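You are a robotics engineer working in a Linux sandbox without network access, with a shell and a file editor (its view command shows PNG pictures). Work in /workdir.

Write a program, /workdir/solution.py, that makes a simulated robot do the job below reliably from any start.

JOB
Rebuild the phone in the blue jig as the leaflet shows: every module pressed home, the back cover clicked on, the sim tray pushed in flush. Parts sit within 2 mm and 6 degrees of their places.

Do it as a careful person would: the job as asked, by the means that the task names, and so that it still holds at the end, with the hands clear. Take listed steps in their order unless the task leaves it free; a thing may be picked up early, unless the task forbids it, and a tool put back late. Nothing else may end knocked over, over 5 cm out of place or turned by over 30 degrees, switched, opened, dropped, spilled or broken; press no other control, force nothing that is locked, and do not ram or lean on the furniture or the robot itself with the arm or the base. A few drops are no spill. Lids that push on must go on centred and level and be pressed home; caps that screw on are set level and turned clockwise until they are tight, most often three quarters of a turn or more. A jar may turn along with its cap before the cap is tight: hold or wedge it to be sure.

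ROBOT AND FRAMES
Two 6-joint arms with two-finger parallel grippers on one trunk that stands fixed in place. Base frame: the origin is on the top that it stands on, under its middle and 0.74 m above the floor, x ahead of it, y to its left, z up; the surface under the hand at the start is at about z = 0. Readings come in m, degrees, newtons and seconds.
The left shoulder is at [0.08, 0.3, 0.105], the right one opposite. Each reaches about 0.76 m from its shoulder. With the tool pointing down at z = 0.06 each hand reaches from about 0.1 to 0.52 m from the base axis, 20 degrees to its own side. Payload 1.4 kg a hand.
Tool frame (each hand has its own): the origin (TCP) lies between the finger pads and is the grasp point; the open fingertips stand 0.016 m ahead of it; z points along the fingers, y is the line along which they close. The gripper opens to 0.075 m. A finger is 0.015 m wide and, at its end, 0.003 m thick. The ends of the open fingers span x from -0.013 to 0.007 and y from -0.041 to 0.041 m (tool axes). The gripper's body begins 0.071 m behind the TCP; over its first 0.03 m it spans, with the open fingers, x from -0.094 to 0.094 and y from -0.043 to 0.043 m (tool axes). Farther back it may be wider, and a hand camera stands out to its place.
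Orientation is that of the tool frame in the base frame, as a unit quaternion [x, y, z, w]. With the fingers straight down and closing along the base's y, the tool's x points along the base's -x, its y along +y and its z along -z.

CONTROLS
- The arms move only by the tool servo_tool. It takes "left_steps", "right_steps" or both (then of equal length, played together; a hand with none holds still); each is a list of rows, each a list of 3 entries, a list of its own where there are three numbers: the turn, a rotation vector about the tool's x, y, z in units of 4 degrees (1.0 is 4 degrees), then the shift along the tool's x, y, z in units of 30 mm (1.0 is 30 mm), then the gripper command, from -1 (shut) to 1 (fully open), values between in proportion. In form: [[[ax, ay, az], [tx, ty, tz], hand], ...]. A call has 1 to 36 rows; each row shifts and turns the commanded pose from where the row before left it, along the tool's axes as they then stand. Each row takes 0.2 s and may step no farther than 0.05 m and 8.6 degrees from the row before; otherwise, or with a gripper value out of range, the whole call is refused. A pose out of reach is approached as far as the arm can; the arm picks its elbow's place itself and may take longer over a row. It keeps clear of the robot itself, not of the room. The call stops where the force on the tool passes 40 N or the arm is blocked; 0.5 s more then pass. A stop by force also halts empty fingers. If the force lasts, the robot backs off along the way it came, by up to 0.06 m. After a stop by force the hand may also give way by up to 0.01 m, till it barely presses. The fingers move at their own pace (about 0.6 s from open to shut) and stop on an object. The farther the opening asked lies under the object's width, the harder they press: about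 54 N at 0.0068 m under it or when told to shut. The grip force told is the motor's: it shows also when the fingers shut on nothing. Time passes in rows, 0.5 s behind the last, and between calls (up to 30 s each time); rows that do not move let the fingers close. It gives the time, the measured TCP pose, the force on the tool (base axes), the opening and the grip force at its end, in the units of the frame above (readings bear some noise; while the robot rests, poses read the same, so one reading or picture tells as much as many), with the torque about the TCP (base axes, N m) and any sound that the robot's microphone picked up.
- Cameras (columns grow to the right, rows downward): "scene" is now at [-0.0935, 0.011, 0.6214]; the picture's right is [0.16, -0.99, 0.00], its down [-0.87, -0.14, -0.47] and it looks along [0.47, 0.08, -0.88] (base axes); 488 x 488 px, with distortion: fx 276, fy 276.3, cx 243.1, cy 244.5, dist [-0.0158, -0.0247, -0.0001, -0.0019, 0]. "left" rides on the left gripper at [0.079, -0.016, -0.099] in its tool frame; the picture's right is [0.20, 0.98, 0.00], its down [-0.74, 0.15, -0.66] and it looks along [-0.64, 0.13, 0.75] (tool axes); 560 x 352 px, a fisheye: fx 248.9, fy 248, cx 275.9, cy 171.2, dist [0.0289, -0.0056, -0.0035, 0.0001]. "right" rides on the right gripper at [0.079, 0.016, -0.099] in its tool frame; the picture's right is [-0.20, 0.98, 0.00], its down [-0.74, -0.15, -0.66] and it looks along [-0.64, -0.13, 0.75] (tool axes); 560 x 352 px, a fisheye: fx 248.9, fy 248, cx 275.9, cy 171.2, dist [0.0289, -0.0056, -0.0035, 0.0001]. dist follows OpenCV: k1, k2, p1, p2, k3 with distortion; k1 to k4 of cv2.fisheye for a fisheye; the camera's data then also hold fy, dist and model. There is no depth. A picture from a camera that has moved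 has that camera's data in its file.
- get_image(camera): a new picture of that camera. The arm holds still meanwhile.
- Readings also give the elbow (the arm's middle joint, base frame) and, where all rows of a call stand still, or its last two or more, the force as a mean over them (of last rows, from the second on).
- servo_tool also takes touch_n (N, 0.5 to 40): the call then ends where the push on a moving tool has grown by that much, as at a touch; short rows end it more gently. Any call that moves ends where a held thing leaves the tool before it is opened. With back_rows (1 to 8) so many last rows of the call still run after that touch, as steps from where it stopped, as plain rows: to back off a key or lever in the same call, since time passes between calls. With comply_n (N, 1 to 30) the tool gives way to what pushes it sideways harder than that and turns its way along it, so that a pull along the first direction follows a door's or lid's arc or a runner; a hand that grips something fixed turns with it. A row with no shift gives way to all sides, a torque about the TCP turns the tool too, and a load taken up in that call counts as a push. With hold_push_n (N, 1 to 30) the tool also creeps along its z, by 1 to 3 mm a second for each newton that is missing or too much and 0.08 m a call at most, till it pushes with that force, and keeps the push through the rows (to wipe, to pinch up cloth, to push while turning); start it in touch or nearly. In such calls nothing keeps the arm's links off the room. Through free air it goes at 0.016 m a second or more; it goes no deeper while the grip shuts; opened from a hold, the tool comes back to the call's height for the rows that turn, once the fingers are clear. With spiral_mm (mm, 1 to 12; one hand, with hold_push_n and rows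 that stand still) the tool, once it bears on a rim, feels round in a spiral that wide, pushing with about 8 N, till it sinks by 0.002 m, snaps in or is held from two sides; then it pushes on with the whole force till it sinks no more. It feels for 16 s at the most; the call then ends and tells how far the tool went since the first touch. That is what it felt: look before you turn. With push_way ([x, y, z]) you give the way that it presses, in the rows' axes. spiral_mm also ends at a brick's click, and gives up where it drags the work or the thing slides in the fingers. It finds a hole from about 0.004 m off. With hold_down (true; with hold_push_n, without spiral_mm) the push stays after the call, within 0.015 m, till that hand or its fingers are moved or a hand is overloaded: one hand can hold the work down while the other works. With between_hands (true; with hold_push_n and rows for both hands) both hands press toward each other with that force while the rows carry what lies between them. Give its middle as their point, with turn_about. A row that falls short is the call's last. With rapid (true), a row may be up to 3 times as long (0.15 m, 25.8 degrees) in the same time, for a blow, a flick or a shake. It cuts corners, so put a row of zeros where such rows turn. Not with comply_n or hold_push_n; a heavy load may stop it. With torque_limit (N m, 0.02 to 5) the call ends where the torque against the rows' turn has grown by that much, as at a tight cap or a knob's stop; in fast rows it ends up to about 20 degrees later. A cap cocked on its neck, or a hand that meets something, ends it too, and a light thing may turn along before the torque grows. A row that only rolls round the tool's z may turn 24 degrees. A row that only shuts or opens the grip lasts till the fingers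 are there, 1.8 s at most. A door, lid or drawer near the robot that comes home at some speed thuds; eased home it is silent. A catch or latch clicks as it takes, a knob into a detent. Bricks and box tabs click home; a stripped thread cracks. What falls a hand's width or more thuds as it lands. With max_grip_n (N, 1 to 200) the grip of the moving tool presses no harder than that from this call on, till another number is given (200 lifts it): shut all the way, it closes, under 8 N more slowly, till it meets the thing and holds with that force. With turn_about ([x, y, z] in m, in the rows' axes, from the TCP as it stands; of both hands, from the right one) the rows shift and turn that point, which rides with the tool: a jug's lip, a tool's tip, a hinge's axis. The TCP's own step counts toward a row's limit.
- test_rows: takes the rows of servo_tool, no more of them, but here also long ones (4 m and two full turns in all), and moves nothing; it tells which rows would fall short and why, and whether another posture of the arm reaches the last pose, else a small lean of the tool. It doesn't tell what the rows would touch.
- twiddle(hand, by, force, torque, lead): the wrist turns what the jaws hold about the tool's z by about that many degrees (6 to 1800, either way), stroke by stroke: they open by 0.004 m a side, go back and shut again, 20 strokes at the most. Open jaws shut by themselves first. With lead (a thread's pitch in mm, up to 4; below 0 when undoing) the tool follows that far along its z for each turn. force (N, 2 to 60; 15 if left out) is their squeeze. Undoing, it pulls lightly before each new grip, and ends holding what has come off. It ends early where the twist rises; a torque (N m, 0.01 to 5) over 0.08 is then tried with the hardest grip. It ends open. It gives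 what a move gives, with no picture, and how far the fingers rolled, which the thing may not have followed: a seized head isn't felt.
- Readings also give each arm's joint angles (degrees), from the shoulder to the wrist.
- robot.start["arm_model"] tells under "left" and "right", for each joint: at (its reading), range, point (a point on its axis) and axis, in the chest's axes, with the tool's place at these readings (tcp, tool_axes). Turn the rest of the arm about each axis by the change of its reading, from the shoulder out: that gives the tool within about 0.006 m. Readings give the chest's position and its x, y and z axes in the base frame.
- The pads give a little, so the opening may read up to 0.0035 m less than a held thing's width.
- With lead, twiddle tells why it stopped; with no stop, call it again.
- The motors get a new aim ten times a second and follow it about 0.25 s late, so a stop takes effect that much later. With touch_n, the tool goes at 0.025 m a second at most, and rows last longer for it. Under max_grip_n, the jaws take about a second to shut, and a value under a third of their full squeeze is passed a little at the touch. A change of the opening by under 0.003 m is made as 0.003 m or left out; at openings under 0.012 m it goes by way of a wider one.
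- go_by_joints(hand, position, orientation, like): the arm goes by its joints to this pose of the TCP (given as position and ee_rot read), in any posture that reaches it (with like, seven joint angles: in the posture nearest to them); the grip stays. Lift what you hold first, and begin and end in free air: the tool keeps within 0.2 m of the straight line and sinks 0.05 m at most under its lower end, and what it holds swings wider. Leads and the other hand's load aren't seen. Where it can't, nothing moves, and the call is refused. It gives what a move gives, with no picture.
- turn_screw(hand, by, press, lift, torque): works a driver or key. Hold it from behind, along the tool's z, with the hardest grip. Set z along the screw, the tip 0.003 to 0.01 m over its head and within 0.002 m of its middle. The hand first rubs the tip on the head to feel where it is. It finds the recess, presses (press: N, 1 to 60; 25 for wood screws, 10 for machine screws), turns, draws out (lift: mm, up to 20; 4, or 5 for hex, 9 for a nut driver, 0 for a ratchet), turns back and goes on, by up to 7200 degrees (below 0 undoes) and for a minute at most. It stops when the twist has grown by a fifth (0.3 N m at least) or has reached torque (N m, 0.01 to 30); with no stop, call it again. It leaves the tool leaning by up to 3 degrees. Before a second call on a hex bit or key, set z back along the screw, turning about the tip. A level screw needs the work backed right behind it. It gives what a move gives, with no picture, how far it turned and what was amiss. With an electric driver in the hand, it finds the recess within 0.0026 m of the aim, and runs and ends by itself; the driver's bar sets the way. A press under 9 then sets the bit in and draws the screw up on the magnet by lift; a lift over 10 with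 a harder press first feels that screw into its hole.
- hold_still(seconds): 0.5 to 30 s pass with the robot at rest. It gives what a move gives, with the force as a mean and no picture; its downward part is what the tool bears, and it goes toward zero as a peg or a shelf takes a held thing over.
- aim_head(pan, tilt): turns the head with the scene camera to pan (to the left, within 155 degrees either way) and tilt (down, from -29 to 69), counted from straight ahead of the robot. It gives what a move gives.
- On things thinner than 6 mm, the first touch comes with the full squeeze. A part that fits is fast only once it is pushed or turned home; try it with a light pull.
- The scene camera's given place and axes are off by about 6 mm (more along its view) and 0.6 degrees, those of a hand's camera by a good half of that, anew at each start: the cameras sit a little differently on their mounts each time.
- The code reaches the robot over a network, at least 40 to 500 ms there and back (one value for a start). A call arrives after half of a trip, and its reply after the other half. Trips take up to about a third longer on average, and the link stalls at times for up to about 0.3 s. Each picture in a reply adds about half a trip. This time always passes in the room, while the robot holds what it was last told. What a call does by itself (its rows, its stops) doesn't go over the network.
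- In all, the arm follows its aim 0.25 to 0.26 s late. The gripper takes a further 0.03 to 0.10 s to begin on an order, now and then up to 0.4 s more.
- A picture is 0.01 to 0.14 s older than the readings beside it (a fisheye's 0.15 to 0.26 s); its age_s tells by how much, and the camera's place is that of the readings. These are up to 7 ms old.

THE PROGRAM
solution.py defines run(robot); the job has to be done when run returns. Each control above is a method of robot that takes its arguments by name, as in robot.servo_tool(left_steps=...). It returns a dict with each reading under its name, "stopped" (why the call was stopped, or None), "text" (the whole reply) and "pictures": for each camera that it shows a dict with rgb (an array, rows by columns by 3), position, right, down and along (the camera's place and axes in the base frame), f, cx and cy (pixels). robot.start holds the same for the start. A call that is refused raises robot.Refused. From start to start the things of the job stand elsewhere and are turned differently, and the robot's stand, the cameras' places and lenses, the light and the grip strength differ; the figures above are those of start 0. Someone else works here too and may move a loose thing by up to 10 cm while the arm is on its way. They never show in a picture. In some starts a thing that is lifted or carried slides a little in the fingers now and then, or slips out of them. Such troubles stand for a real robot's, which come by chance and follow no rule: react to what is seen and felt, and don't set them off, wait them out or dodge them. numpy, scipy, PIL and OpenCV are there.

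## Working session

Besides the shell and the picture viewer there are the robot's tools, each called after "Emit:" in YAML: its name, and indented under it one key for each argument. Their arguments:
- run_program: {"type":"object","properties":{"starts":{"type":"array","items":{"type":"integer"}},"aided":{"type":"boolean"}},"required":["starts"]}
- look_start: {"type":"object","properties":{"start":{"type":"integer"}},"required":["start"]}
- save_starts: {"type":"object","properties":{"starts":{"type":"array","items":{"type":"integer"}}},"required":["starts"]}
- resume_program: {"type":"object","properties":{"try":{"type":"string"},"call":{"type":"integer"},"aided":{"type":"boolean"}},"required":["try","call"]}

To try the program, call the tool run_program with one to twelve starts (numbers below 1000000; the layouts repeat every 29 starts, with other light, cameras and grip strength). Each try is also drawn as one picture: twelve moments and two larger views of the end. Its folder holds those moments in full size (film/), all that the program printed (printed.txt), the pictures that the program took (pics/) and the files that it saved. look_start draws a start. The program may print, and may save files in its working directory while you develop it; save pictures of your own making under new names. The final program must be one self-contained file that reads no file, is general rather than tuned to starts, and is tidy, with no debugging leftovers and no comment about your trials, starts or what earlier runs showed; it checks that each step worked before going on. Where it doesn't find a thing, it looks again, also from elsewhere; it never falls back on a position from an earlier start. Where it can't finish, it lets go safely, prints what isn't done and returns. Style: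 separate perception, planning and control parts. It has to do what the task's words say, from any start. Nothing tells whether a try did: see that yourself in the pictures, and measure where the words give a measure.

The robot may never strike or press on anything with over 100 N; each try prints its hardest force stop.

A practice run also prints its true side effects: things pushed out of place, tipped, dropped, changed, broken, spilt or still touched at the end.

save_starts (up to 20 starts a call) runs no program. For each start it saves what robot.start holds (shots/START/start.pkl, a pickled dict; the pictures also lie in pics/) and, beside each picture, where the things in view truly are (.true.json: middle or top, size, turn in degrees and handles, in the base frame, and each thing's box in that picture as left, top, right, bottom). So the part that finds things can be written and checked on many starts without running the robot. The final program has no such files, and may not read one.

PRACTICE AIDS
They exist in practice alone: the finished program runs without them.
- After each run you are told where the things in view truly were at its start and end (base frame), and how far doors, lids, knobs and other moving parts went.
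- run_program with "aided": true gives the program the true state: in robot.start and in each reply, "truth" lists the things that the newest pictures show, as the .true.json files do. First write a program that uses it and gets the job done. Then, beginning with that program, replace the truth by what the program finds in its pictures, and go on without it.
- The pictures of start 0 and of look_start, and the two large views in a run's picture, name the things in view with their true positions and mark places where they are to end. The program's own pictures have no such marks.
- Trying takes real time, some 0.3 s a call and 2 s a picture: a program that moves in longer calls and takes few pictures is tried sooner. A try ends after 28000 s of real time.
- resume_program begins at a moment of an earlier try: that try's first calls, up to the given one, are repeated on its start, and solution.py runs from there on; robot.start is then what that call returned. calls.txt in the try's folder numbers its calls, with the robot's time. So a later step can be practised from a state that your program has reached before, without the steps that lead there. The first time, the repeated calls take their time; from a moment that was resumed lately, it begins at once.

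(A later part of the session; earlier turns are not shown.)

Emit:
run_program:
  starts: [1]
  aided: true

```text
start 1: the program ran to its end; ended at 26 s after 22 calls; force stops 0; side effects: none; picture: runs/003_start1/film.png
truly, at the start (base frame, m): earpiece middle [0.404, 0.253, 0.017], turned -88.0 degrees; vibration motor middle [0.353, -0.192, 0.017], turned -74.0 degrees; phone battery middle [0.288, -0.184, 0.017], turned -74.0 degrees; loaded sim tray middle [0.347, 0.225, 0.015], turned -88.0 degrees; main board middle [0.299, 0.282, 0.016], turned -88.0 degrees; shield plate middle [0.29, 0.224, 0.015], turned -88.0 degrees; radio shield middle [0.406, 0.215, 0.015], turned -88.0 degrees; large camera middle [0.361, 0.29, 0.018], turned -88.0 degrees; small camera middle [0.403, 0.291, 0.018], turned -88.0 degrees; port board middle [0.307, -0.247, 0.016], turned -74.0 degrees; loudspeaker middle [0.364, -0.231, 0.017], turned -74.0 degrees; link strip middle [0.395, -0.174, 0.017], turned -74.0 degrees; back cover middle [0.416, 0.036, 0.004], turned -89.0 degrees; board rest middle [0.344, 0.253, 0.008], turned -88.0 degrees; thumb nut middle [0.418, 0.39, 0.015], turned 90.0 degrees; beeper middle [0.362, 0.394, 0.014], turned -90.0 degrees
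truly, at the end (base frame, m): earpiece middle [0.404, 0.253, 0.017], turned -88.0 degrees; vibration motor middle [0.353, -0.192, 0.017], turned -74.0 degrees; phone battery middle [0.288, -0.184, 0.017], turned -74.0 degrees; loaded sim tray middle [0.347, 0.225, 0.015], turned -88.0 degrees; main board middle [0.299, 0.282, 0.016], turned -88.0 degrees; shield plate middle [0.29, 0.224, 0.015], turned -88.0 degrees; radio shield middle [0.406, 0.215, 0.015], turned -88.0 degrees; large camera middle [0.361, 0.29, 0.018], turned -88.0 degrees; small camera middle [0.403, 0.291, 0.018], turned -88.0 degrees; port board middle [0.307, -0.247, 0.016], turned -74.0 degrees; loudspeaker middle [0.364, -0.231, 0.017], turned -74.0 degrees; link strip middle [0.395, -0.174, 0.017], turned -74.0 degrees; back cover middle [0.416, 0.036, 0.004], turned -89.0 degrees; module rest middle [0.339, -0.194, 0.007], turned -74.0 degrees; board rest middle [0.344, 0.253, 0.008], turned -88.0 degrees; beeper middle [0.362, 0.394, 0.014], turned -90.0 degrees
': [0.418, 0.39, 0.015], 'size': [0.022, 0.022, 0.03], 'yaw': 90.0, 'tilt': 0, 'foot_top_z': [0.0, 0.03]}]
left goal [0.35 0.25 0.06] err [-0.4  0.5  0.5] [-0.23  0.46 -0.  ] None [1.1, -0.4, -1.1] 25.6 []
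[{'name': 'earpiece', 'centre': [0.404, 0.253, 0.017], 'size': [0.01, 0.017, 0.006], 'yaw': -88.0, 'tilt': 0, 'foot_top_z': [0.014, 0.02]}, {'name': 'vibration motor', 'centre': [0.353, -0.192, 0.017], 'size': [0.012, 0.012, 0.006], 'yaw': -74.0, 'tilt': 0, 'foot_top_z': [0.014, 0.02]}, {'name': 'phone battery', 'centre': [0.288, -0.184, 0.017], 'size': [0.047, 0.043, 0.006], 'yaw': -74.0, 'tilt': 0, 'foot_top_z': [0.014, 0.02]}, {'name': 'loaded sim tray', 'centre': [0.347, 0.225, 0.015], 'size': [0.016, 0.03, 0.002], 'yaw': -88.0, 'tilt': 0, 'foot_top_z': [0.014, 0.016]}, {'name': 'main board', 'centre': [0.299, 0.282, 0.016], 'size': [0.032, 0.054, 0.003], 'yaw': -88.0, 'tilt': 0, 'foot_top_z': [0.014, 0.017]}, {'name': 'shield plate', 'centre': [0.29, 0.224, 0.015], 'size': [0.022, 0.026, 0.003], 'yaw': -88.0, 'tilt': 0, 'foot_top_z': [0.014, 0.017]}, {'name': 'radio shield', 'centre': [0.406, 0.215, 0.015], 'size': [0.013, 0.017, 0.003], 'yaw': -88.0, 'tilt': 0, 'foot_top_z': [0.014, 0.017]}, {'name': 'large camera', 'centre': [0.361, 0.29, 0.018], 'size': [0.013, 0.013, 0.008], 'yaw': -88.0, 'tilt': 0, 'foot_top_z': [0.014, 0.022]}, {'name': 'small camera', 'centre': [0.403, 0.291, 0.018], 'size': [0.012, 0.012, 0.008], 'yaw': -88.0, 'tilt': 0, 'foot_top_z': [0.014, 0.022]}, {'name': 'port board', 'centre': [0.307, -0.247, 0.016], 'size': [0.011, 0.054, 0.005], 'yaw': -74.0, 'tilt': 0, 'foot_top_z': [0.014, 0.019]}, {'name': 'loudspeaker', 'centre': [0.364, -0.231, 0.017], 'size': [0.012, 0.026, 0.007], 'yaw': -74.0, 'tilt': 0, 'foot_top_z': [0.014, 0.021]}, {'name': 'link strip', 'centre': [0.395, -0.174, 0.017], 'size': [0.076, 0.008, 0.005], 'yaw': -74.0, 'tilt': 0, 'foot_top_z': [0.014, 0.019]}, {'name': 'back cover', 'centre': [0.416, 0.036, 0.004], 'size': [0.132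, 0.06, 0.008], 'yaw': -89.0, 'tilt': 0, 'foot_top_z': [0.0, 0.008]}, {'name': 'module rest', 'centre': [0.339, -0.194, 0.007], 'size': [0.12, 0.17, 0.014], 'yaw': -74.0, 'tilt': 0, 'foot_top_z': [0.0, 0.014]}, {'name': 'board rest', 'centre': [0.344, 0.253, 0.008], 'size': [0.12, 0.17, 0.016], 'yaw': -88.0, 'tilt': 0, 'foot_top_z': [0.0, 0.016]}, {'name': 'beeper', 'centre': [0.362, 0.394, 0.014], 'size': [0.014, 0.014, 0.016], 'yaw': -90.0, 'tilt': 0, 'foot_top_z': [0.006, 0.022]}]
```

```bash
cd /workdir/runs/003_start1; ls -R . | head -60; cut -c1-400 printed.txt; cat calls.txt
```

```text
.:
calls.txt
film
film.png
pics
printed.txt
solution.py

./film:
00_0s.png
01_0s.png
02_5s.png
03_5s.png
04_11s.png
05_11s.png
06_18s.png
07_18s.png
08_23s.png
09_23s.png
10_26s.png
11_26s.png

./pics:
000_left.json
000_left.png
000_right.json
000_right.png
000_scene.json
000_scene.png
005_right.json
005_right.png
007_right.json
007_right.png
009_right.json
009_right.png
012_right.json
012_right.png
014_right.json
014_right.png
016_right.json
016_right.png
019_right.json
019_right.png
021_right.json
021_right.png
024_right.json
024_right.png
026_left.json
026_left.png
[{'name': 'earpiece', 'centre': [0.404, 0.253, 0.017], 'size': [0.01, 0.017, 0.006], 'yaw': -88.0, 'tilt': 0, 'foot_top_z': [0.014, 0.02]}, {'name': 'vibration motor', 'centre': [0.353, -0.192, 0.017], 'size': [0.012, 0.012, 0.006], 'yaw': -74.0, 'tilt': 0, 'foot_top_z': [0.014, 0.02]}, {'name': 'phone battery', 'centre': [0.288, -0.184, 0.017], 'size': [0.047, 0.043, 0.006], 'yaw': -74.0, 'tilt':
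left goal [0.35 0.3  0.2 ] err [ 25.4  -2.4 -40.5] [-0.11  0.46 -0.  ] None [1.4, 0.3, 0.4] 1.1 []
right goal [ 0.35 -0.2   0.2 ] err [ 26.2 -52.6 -41.9] [0.23 0.46 0.23] None [2.2, 0.4, 0.9] 2.5 []
clock: 2.5
left_position: [0.3753, 0.2977, 0.1595]
left_ee_rot: [0.0, 1.0, -0.001, -0.004]
left_force: [1.6, 0.0, -0.5]
left_torque: [0.0, -0.01, 0.02]
left_opening: 0.075
left_grip_force: 0.0
left_joint angles: [0.3, 20.8, 0.0, 72.1, 87.7, 89.9, 0.3]
left_elbow: [0.174, 0.299, 0.3519]
right_position: [0.3762, -0.2526, 0.1581]
right_ee_rot: [-0.002, 1.0, 0.002, -0.004]
right_force: [2.2, 0.4, 0.9]
right_torque: [-0.01, -0.05, 0.02]
right_opening: 0.075
right_grip_force: 0.1
right_joint angles: [7.4, 21.7, 0.0, 71.2, 87.5, 89.7, 7.2]
right_elbow: [0.176, -0.2851, 0.3498]
right hand out of reach, approached as far as the arm can: row 3 (row 3: joint 4 at its end (1 is at the shoulder); short by 0.018 m and 0.0 degrees)
right joints allow a turn about the tool's z of: [110.0, -130.0]
chest position: [0.0002, -0.0001, 0.105]
chest axes: [[1.0, 0.0, 0.0], [0.0, 1.0, 0.0], [0.0, 0.0, 1.0]]
head pan, tilt: [4.9, 54.4]
right goal [ 0.46 -0.1   0.22] err [-0.8  0.2  2.9] [-0.35  0.1  -0.05] None [-1.8, -1.4, -1.3] 5.0 []
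right goal [0.46 0.   0.22] err [ -1.7  -1.7 -15.4] [-1.59  1.8   0.08] None [2.1, 1.9, 0.4] 7.4 []
right goal [0.46 0.1  0.22] err [  0.3 -99.8  -8.1] [-0.41  0.46  0.06] None [-0.5, 0.2, 0.4] 8.8 []
right goal [ 0.46 -0.1   0.14] err [-3.1  1.2 -0.7] [ 0.36 -0.68 -0.21] None [-3.7, -1.6, -3.0] 11.4 []
right goal [0.46 0.   0.14] err [ 2.3 -0.6  8.1] [ 0.29 -0.22 -0.1 ] None [-1.6, -1.1, -1.7] 13.8 []
right goal [0.46 0.1  0.14] err [ -0.6 -29.1  -1. ] [-0.42  0.57  0.06] None [-1.2, -1.9, -0.1] 15.6 []
taken
dict_keys(['stopped', 'text', 'taken', 'truth', 'pictures'])
right goal [0.33 0.02 0.12] err [37.3 16.6  5.9] [  2.41 -10.79   2.18] None [-3.0, -2.7, -2.0] 17.8 []
[{'name': 'earpiece', 'centre': [0.404, 0.253, 0.017], 'size': [0.01, 0.017, 0.006], 'yaw': -88.0, 'tilt': 0, 'foot_top_z': [0.014, 0.02]}, {'name': 'vibration motor', 'centre': [0.353, -0.192, 0.017], 'size': [0.012, 0.012, 0.006], 'yaw': -74.0, 'tilt': 0, 'foot_top_z': [0.014, 0.02]}, {'name': 'phone battery', 'centre': [0.288, -0.184, 0.017], 'size': [0.047, 0.043, 0.006], 'yaw': -74.0, 'tilt':
right goal [0.35 0.02 0.06] err [-5.6 -3.8  1.2] [-0.8   1.03 -0.23] None [0.8, 0.5, 1.3] 20.0 []
right goal [ 0.35 -0.2   0.06] err [ 0.3  0.5 -2.4] [-0.34  0.34 -0.  ] None [1.2, -0.5, 1.3] 23.2 []
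[{'name': 'earpiece', 'centre': [0.404, 0.253, 0.017], 'size': [0.01, 0.017, 0.006], 'yaw': -88.0, 'tilt': 0, 'foot_top_z': [0.014, 0.02]}, {'name': 'vibration motor', 'centre': [0.353, -0.192, 0.017], 'size': [0.012, 0.012, 0.006], 'yaw': -74.0, 'tilt': 0, 'foot_top_z': [0.014, 0.02]}, {'name': 'phone battery', 'centre': [0.288, -0.184, 0.017], 'size': [0.047, 0.043, 0.006], 'yaw': -74.0, 'tilt':
left goal [0.35 0.25 0.06] err [-0.4  0.5  0.5] [-0.23  0.46 -0.  ] None [1.1, -0.4, -1.1] 25.6 []
[{'name': 'earpiece', 'centre': [0.404, 0.253, 0.017], 'size': [0.01, 0.017, 0.006], 'yaw': -88.0, 'tilt': 0, 'foot_top_z': [0.014, 0.02]}, {'name': 'vibration motor', 'centre': [0.353, -0.192, 0.017], 'size': [0.012, 0.012, 0.006], 'yaw': -74.0, 'tilt': 0, 'foot_top_z': [0.014, 0.02]}, {'name': 'phone battery', 'centre': [0.288, -0.184, 0.017], 'size': [0.047, 0.043, 0.006], 'yaw': -74.0, 'tilt':
1 1.1 s servo_tool
2 2.5 s servo_tool
3 5.0 s servo_tool
4 5.3 s get_image
5 7.4 s servo_tool
6 7.7 s get_image
7 8.8 s servo_tool
8 9.1 s get_image
9 11.4 s servo_tool
10 11.7 s get_image
11 13.8 s servo_tool
12 14.1 s get_image
13 15.6 s servo_tool
14 15.9 s get_image
15 17.8 s servo_tool
16 18.1 s get_image
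17 20.0 s servo_tool
18 20.3 s get_image
19 23.2 s servo_tool
20 23.5 s get_image
21 25.6 s servo_tool
22 25.9 s get_image
```

View /workdir/runs/003_start1/film.png

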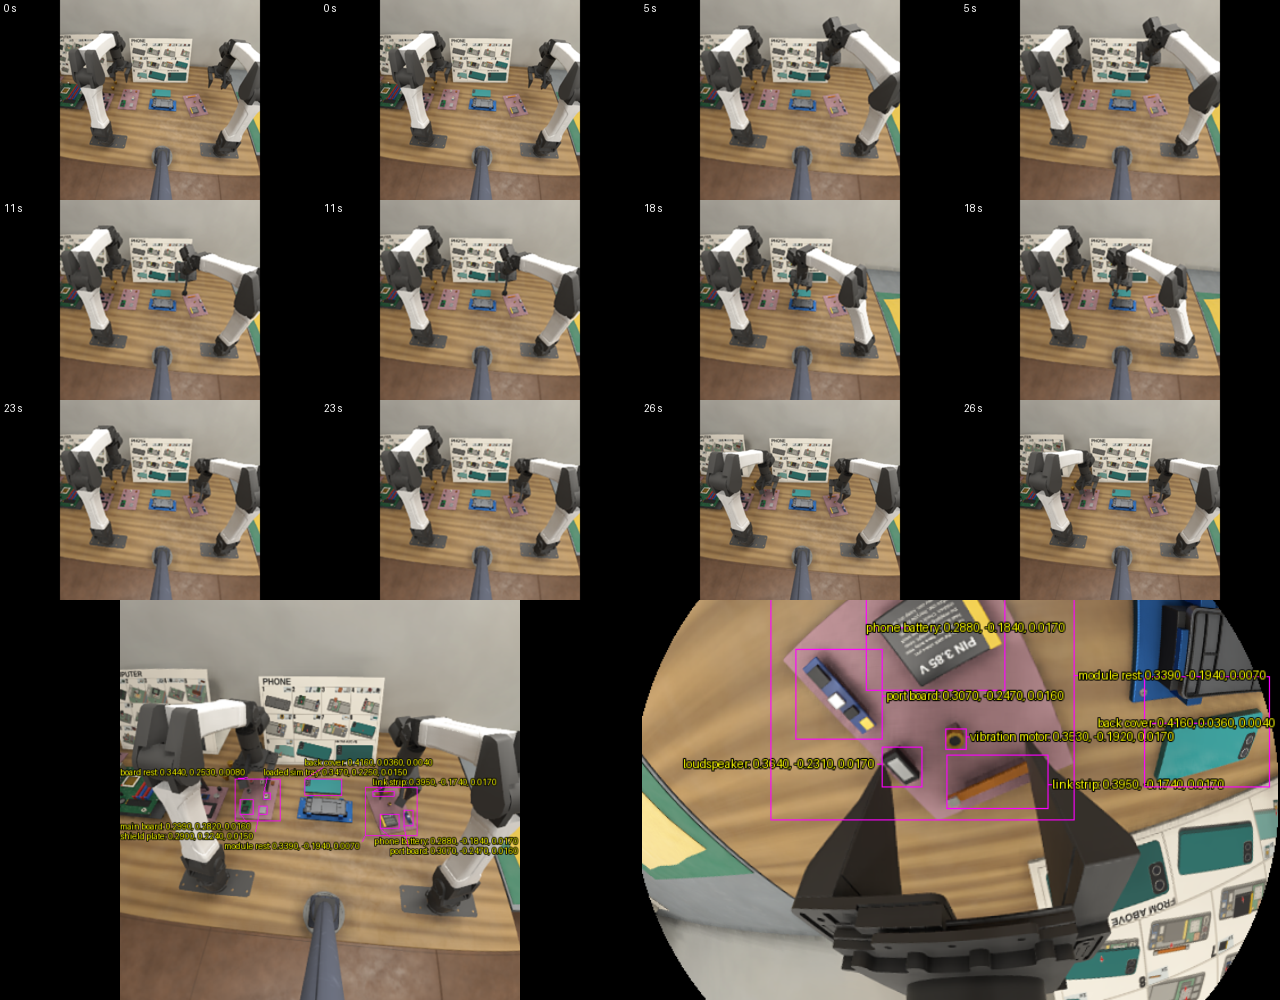

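```bash
cd /workdir/runs/003_start1/pics; python3 -c "
import cv2,numpy as np
def L(n,k=1.7): return cv2.resize(cv2.imread(n)[::-1,::-1],None,fx=k,fy=k,interpolation=cv2.INTER_CUBIC)
a=[L(f'{i:03d}_right.png') for i in (5,7,9,12,14,16)]
cv2.imwrite('/tmp/a.png',np.vstack([np.hstack(a[i*2:i*2+2]) for i in range(3)]))
a=[L('019_right.png'),L('021_right.png'),L('024_right.png'),L('026_left.png')]
cv2.imwrite('/tmp/b.png',np.vstack([np.hstack(a[i*2:i*2+2]) for i in range(2)]))
"
```

```text
(no output)
```

View /tmp/a.png

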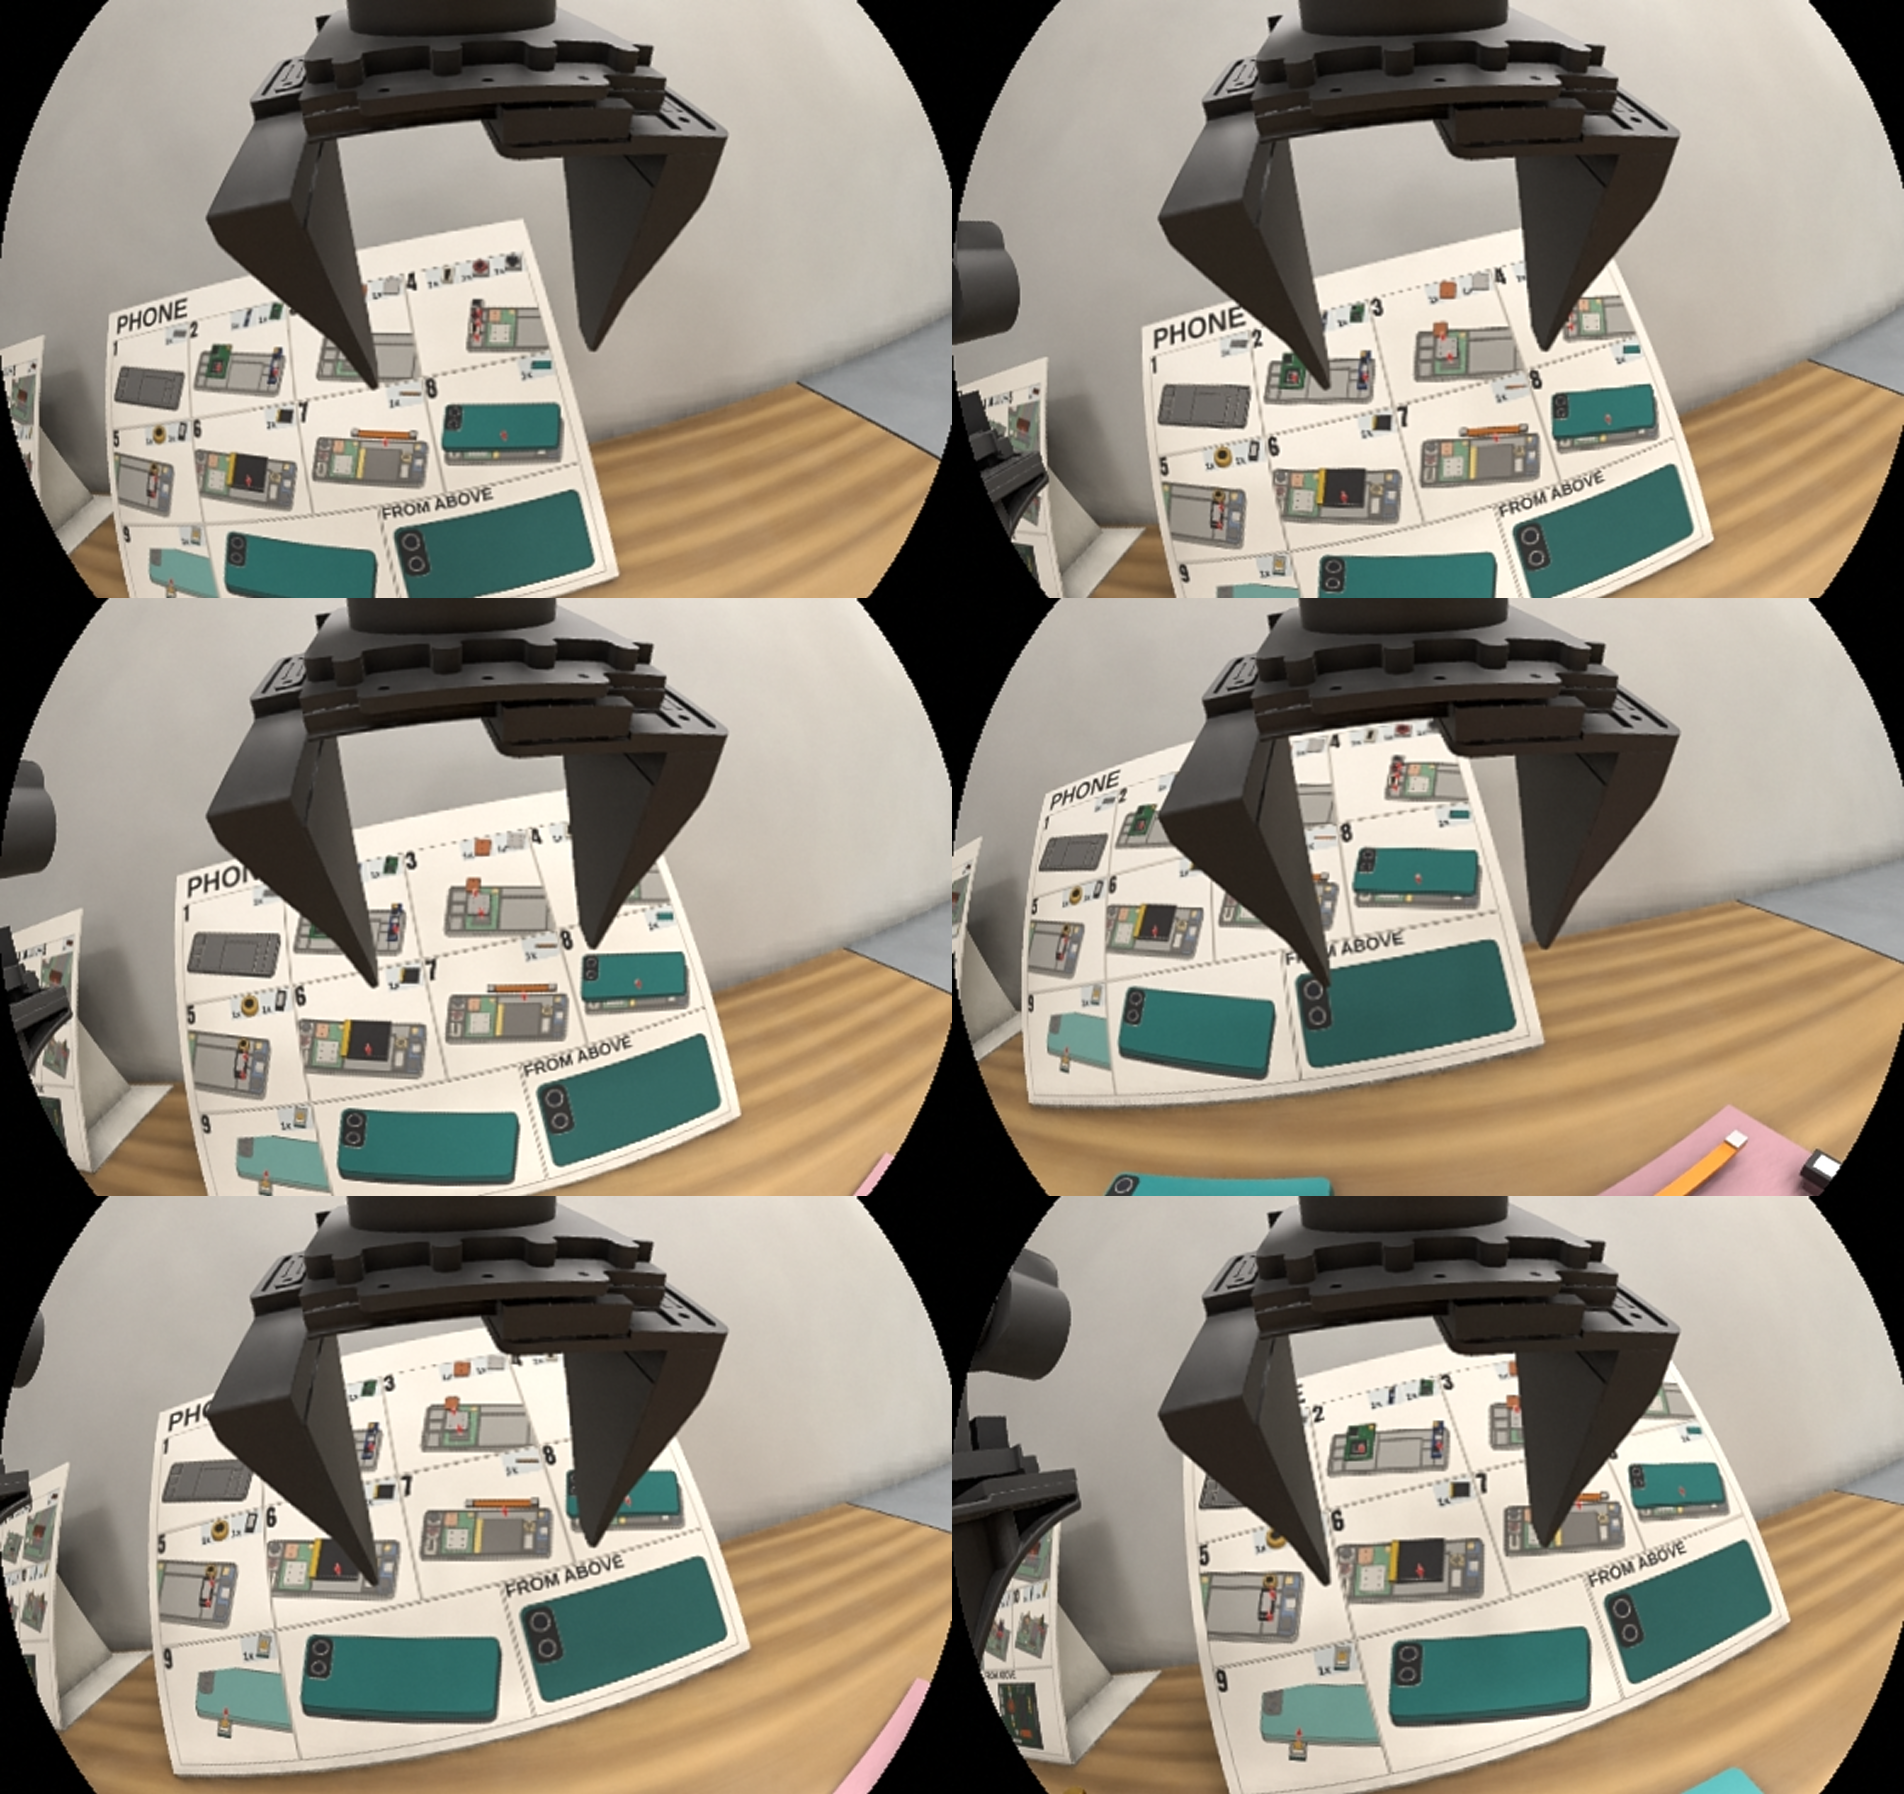

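View /tmp/b.png

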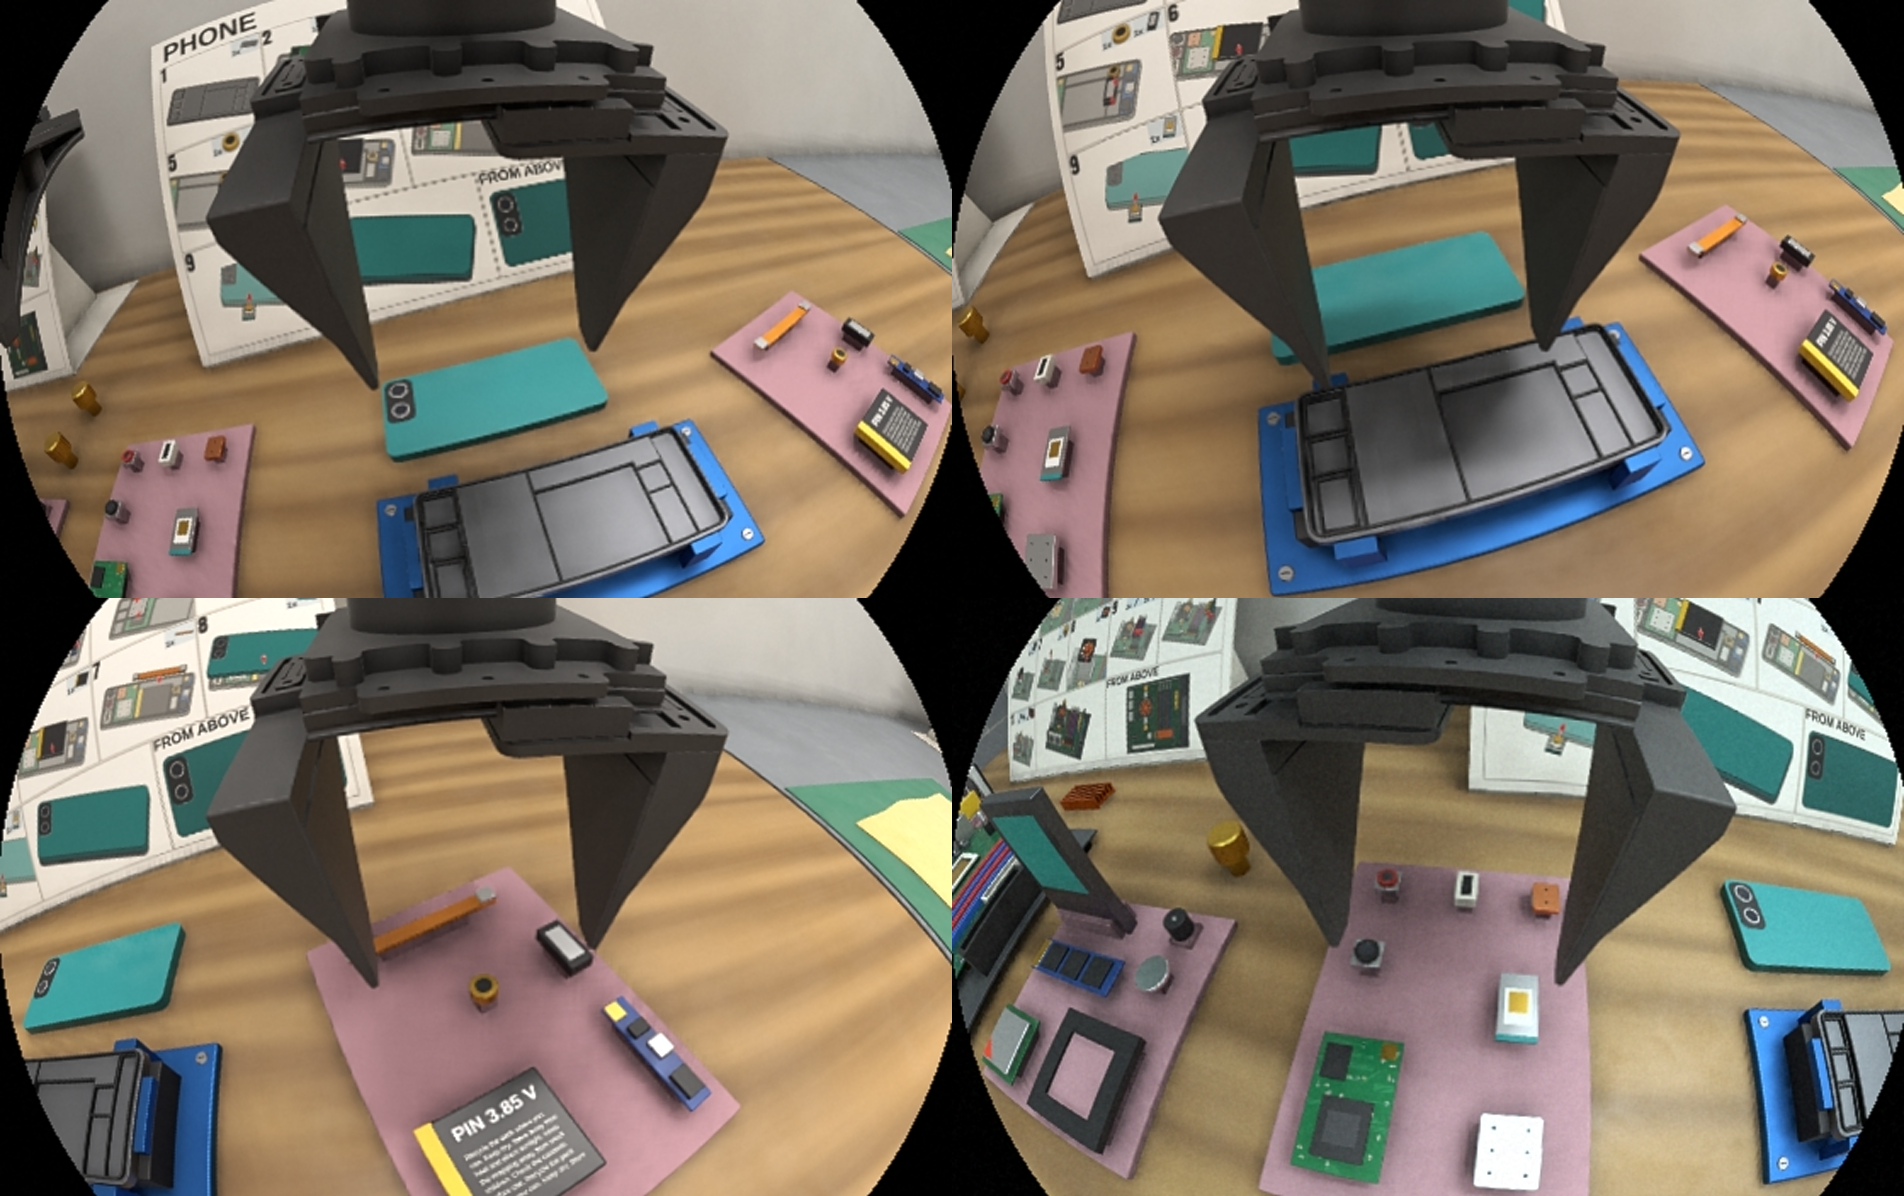

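```bash
cd /workdir; cat > dev/ex0.py <<'E'
import numpy as np, pickle, time, os
from scipy.spatial.transform import Rotation as Ro
np.set_printoptions(suppress=True,linewidth=200)
def down(yaw=0,pitch=0,roll=0):
    return Ro.from_euler('z',yaw,degrees=True)*Ro.from_euler('y',180-pitch,degrees=True)*Ro.from_euler('x',roll,degrees=True)
class A:
    def __init__(s,robot): s.r=robot; s.last=robot.start; s.log=[]; s.g={'left':1,'right':1}
    def pose(s,h): return np.array(s.last[h+'_position']),Ro.from_quat(s.last[h+'_ee_rot'])
    def rows(s,h,p,R,step=0.03):
        p0,R0=s.pose(h); p=np.array(p,float)
        rv=(R0.inv()*R).as_rotvec()
        n=int(max(1,np.ceil(np.linalg.norm(p-p0)/step),np.ceil(np.degrees(np.linalg.norm(rv))/7)))
        rows=[]
        for i in range(n):
            Ri=R0*Ro.from_rotvec(rv*i/n)
            rows.append([list(np.degrees(rv)/n/4),list(Ri.inv().apply((p-p0)/n)/0.03),s.g[h]])
        return rows
    def go(s,h,p,R,g=None,step=0.03,still=2,**k):
        if g is not None: s.g[h]=g
        p0,_=s.pose(h)
        rows=s.rows(h,p,R,step)+[[[0,0,0],[0,0,0],s.g[h]]]*still
        t=time.time()
        s.last=s.r.servo_tool(**{h+'_steps':rows},**k)
        q,Q=s.pose(h)
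        extra=[l for l in s.last['text'].split('\n') if not any(l.startswith(x) for x in ('clock','left_','right_','chest','head','left joints','right joints'))]
        print(h,'goal',np.round(p,4),'cmd',np.round((p-p0)*1000,1),'err',np.round((q-p)*1000,1),np.round(np.degrees((Q*R.inv()).as_rotvec()),2),s.last['stopped'],s.last[h+'_force'],'op',s.last[h+'_opening'],s.last['clock'],'rt %.1f'%(time.time()-t),extra)
    def pic(s,h,tag=''):
        t=time.time()
        r=s.r.get_image(camera=h)
        s.log.append(dict(h=h,tag=tag,pic=r['pictures'][h],st={k:v for k,v in s.last.items() if k not in ('pictures',)},truth=r.get('truth')))
        print('pic',len(s.log)-1,tag,'rt %.1f'%(time.time()-t))
    def save(s): pickle.dump(dict(log=s.log,start={k:v for k,v in s.r.start.items()}),open('log.pkl','wb'))
E
cat dev/ex0.py - > solution.py <<'E'
def run(robot):
    a=A(robot)
    print(os.getcwd(), os.cpu_count(), os.path.exists('/workdir/dev'))
    J=np.array([0.33,0.045,0])
    h='right'
    a.go(h,[0.35,-0.2,0.10],down(0))
    a.go(h,J+[0.02,0,0.09],down(0))
    for yaw,pitch,d in [(0,0,[0.04,0,0.065]),(0,-15,[0.03,0.04,0.06]),(0,-15,[0.03,-0.04,0.06]),(0,-25,[0.02,0,0.06]),(0,20,[0.03,0.03,0.065]),(0,40,[0.0,0.03,0.065]),(40,0,[0.03,0.03,0.065]),(90,0,[0,0.0,0.065]),(90,0,[0,0.07,0.065]),(90,-20,[0,0.0,0.065]),(90,-20,[0,0.06,0.065]),(130,0,[-0.02,0.03,0.065]),(165,0,[-0.04,0.0,0.065]),(90,0,[0,0,0.08]),(10,0,[0,0,0.08]),(-45,0,[0.03,-0.03,0.065])]:
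        a.go(h,J+d,down(yaw,pitch)); a.pic(h,'jig')
    M=np.array([0.339,-0.194,0])
    a.go(h,M+[0,0,0.09],down(16))
    for yaw,pitch,d in [(16,0,[0.08,0.02,0.055]),(16,0,[0.0,0,0.055]),(16,-20,[0.07,0.0,0.055]),(16,-20,[-0.01,-0.02,0.055]),(16,30,[0.02,0,0.055]),(60,0,[0.03,0.03,0.055]),(106,0,[0.03,0.03,0.055]),(106,0,[-0.05,0.0,0.055]),(106,30,[0.0,0.0,0.055]),(20,0,[0,0,0.07]),(-70,0,[0.04,-0.04,0.055]),(-70,0,[-0.03,-0.06,0.055])]:
        a.go(h,M+d,down(yaw,pitch)); a.pic(h,'mod')
    a.go(h,M+[0,0,0.09],down(0))
    for g in (1,0.6,0.2,-0.2,-0.6,-1):
        a.go(h,M+[0,0,0.09],down(0),g=g,still=4); a.pic(h,'fing')
    # small steps
    for ax in range(3):
        for d in (0.2,0.2,0.2,0.5,0.5,1,2,-0.2,-0.2,-0.5,-0.5,-1,-2,0,0):
            p,R=a.pose(h); p[ax]+=d/1000; a.go(h,p,R)
    h='left'
    B=np.array([0.344,0.253,0])
    a.go(h,B+[0,0,0.09],down(0))
    for yaw,pitch,d in [(0,0,[0.08,0.0,0.055]),(0,0,[0.0,0,0.055]),(0,-20,[0.07,0.0,0.055]),(0,-20,[-0.01,0,0.055]),(0,30,[0.02,0,0.055]),(0,40,[-0.02,-0.02,0.055]),(-45,0,[0.03,-0.03,0.055]),(-90,0,[0.04,-0.04,0.055]),(-90,0,[-0.03,-0.04,0.055]),(-90,30,[0.02,0.0,0.055]),(0,0,[0,0,0.07]),(90,0,[0.04,0.04,0.055]),(90,0,[-0.03,0.04,0.055])]:
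        a.go(h,B+d,down(yaw,pitch)); a.pic(h,'brd')
    a.go(h,B+[0,0,0.09],down(0))
    a.go(h,J+[0,0.03,0.09],down(0))
    for yaw,pitch,d in [(0,0,[0.04,0.03,0.065]),(0,30,[-0.02,0.03,0.065]),(0,45,[-0.02,0.03,0.06]),(-45,0,[0.02,0.0,0.065]),(-90,0,[0,0.0,0.065]),(-90,-20,[0,0.0,0.065]),(-90,0,[0,-0.06,0.065]),(-140,0,[-0.03,-0.02,0.065])]:
        a.go(h,J+d,down(yaw,pitch)); a.pic(h,'jig')
    a.save()
E
```

```text
(no output)
```

Emit:
run_program:
  starts: [1]
  aided: true

```text
start 1: the program ran to its end; ended at 222 s after 162 calls; force stops 0; side effects: none; picture: runs/004_start1/film.png
truly, at the start (base frame, m): earpiece middle [0.404, 0.253, 0.017], turned -88.0 degrees; vibration motor middle [0.353, -0.192, 0.017], turned -74.0 degrees; phone battery middle [0.288, -0.184, 0.017], turned -74.0 degrees; loaded sim tray middle [0.347, 0.225, 0.015], turned -88.0 degrees; main board middle [0.299, 0.282, 0.016], turned -88.0 degrees; shield plate middle [0.29, 0.224, 0.015], turned -88.0 degrees; radio shield middle [0.406, 0.215, 0.015], turned -88.0 degrees; large camera middle [0.361, 0.29, 0.018], turned -88.0 degrees; small camera middle [0.403, 0.291, 0.018], turned -88.0 degrees; port board middle [0.307, -0.247, 0.016], turned -74.0 degrees; loudspeaker middle [0.364, -0.231, 0.017], turned -74.0 degrees; link strip middle [0.395, -0.174, 0.017], turned -74.0 degrees; back cover middle [0.416, 0.036, 0.004], turned -89.0 degrees; board rest middle [0.344, 0.253, 0.008], turned -88.0 degrees; thumb nut middle [0.418, 0.39, 0.015], turned 90.0 degrees; beeper middle [0.362, 0.394, 0.014], turned -90.0 degrees
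truly, at the end (base frame, m): vibration motor middle [0.353, -0.192, 0.017], turned -74.0 degrees; phone battery middle [0.288, -0.184, 0.017], turned -74.0 degrees; loaded sim tray middle [0.347, 0.225, 0.015], turned -88.0 degrees; main board middle [0.299, 0.282, 0.016], turned -88.0 degrees; shield plate middle [0.29, 0.224, 0.015], turned -88.0 degrees; port board middle [0.307, -0.247, 0.016], turned -74.0 degrees; loudspeaker middle [0.364, -0.231, 0.017], turned -74.0 degrees; link strip middle [0.395, -0.174, 0.017], turned -74.0 degrees; back cover middle [0.416, 0.036, 0.004], turned -89.0 degrees; open phone frame middle [0.318, 0.02, 0.026], turned -90.0 degrees; module rest middle [0.339, -0.194, 0.007], turned -74.0 degrees; board rest middle [0.344, 0.253, 0.008], turned -88.0 degrees; phone leaflet middle [0.617, 0.061, 0.133], turned -85.0 degrees; chip rest middle [0.308, 0.44, 0.01], turned -90.0 degrees; flash drive middle [0.324, 0.458, 0.016], turned -90.0 degrees; hard disk middle [0.36, 0.47, 0.056], turned 0.0 degrees
84 0.213 0.055] cmd [ 11.9 -10.2  -0.3] err [ 2.  -0.3 -1.1] [ 0.24  0.41 -0.16] None [1.3, 0.0, 0.3] op 0.075 179.1 rt 2.1 []
pic 41 brd rt 1.3
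left goal [0.314 0.213 0.055] cmd [-72.    0.3   1.1] err [-1.6  1.6  0.3] [ 0.    0.16 -0.32] None [0.8, -0.7, 0.4] op 0.075 181.2 rt 1.2 []
pic 42 brd rt 1.4
left goal [0.364 0.253 0.055] cmd [51.6 38.4 -0.3] err [ 0.3 -1.3  0.8] [ 0.08 -0.7   0.19] None [-0.3, 0.2, -0.2] op 0.075 183.8 rt 1.4 []
pic 43 brd rt 1.4
left goal [0.344 0.253 0.07 ] cmd [-20.3   1.3  14.2] err [-0.6  0.1  0. ] [-0.11  0.23 -0.23] None [-2.2, 0.0, -1.1] op 0.075 188.3 rt 2.8 []
pic 44 brd rt 1.3
left goal [0.384 0.293 0.055] cmd [ 40.6  39.9 -15. ] err [-0.1 -0.5 -0.3] [-0.08  0.24 -0.4 ] None [0.8, -0.3, -0.1] op 0.075 192.4 rt 2.6 []
pic 45 brd rt 1.6
left goal [0.314 0.293 0.055] cmd [-69.9   0.5   0.3] err [-0.4 -0.6 -0.2] [-0.    0.32  0.32] None [1.1, 0.0, -0.1] op 0.075 194.7 rt 1.2 []
pic 46 brd rt 1.1
left goal [0.344 0.253 0.09 ] cmd [ 30.4 -39.4  35.2] err [0.5 1.  1.3] [-0.11 -0.69  0.46] None [-1.9, 0.9, -0.1] op 0.075 198.9 rt 2.6 []
left goal [0.33  0.075 0.09 ] cmd [ -14.5 -179.    -1.3] err [-1.   0.3 -1.1] [ 0.    0.46 -0.34] None [-1.6, 0.6, -0.5] op 0.075 201.3 rt 1.5 []
left goal [0.37  0.075 0.065] cmd [ 41.   -0.3 -23.9] err [-0.8 -1.2  1.7] [-0.34 -0.34 -0.23] None [-0.7, 0.4, -0.6] op 0.075 202.8 rt 1.1 []
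pic 47 jig rt 1.7
left goal [0.31  0.075 0.065] cmd [-59.2   1.2  -1.7] err [ 1.2  0.7 -1.8] [0.55 0.57 0.15] None [0.3, 0.0, -0.6] op 0.075 205.4 rt 1.8 []
pic 48 jig rt 1.3
left goal [0.31  0.075 0.06 ] cmd [-1.2 -0.7 -3.2] err [0.  0.7 0.4] [-0.18 -0.18  0.42] None [0.1, -0.9, 0.6] op 0.075 207.6 rt 1.2 []
pic 49 jig rt 1.3
left goal [0.35  0.045 0.065] cmd [ 40.  -30.7   4.6] err [-0.8 -1.   1.4] [ 0.19 -0.45 -0.28] None [-1.3, 1.0, -0.7] op 0.075 211.2 rt 2.2 []
pic 50 jig rt 1.4
left goal [0.33  0.045 0.065] cmd [-19.2   1.   -1.4] err [ 0.6  0.5 -2.3] [0.4  0.57 0.4 ] None [0.5, -1.1, 0.4] op 0.075 214.2 rt 2.2 []
pic 51 jig rt 1.9
left goal [0.33  0.045 0.065] cmd [-0.6 -0.5  2.3] err [0.4 0.3 2.3] [-2.35 -0.34 -0.39] None [-0.8, 1.0, -0.5] op 0.075 216.4 rt 1.9 []
pic 52 jig rt 1.4
left goal [ 0.33  -0.015  0.065] cmd [ -0.4 -60.3  -2.3] err [-0.7  0.7 -3.6] [ 1.05  0.08 -0.  ] None [-0.5, 0.2, -0.9] op 0.075 218.6 rt 1.7 []
pic 53 jig rt 1.4
left goal [0.3   0.025 0.065] cmd [-29.3  39.3   3.6] err [ 1.  -1.1  0.3] [-0.62  0.02  0.13] None [1.2, -0.7, 0.2] op 0.075 221.8 rt 2.3 []
pic 54 jig rt 1.8
```

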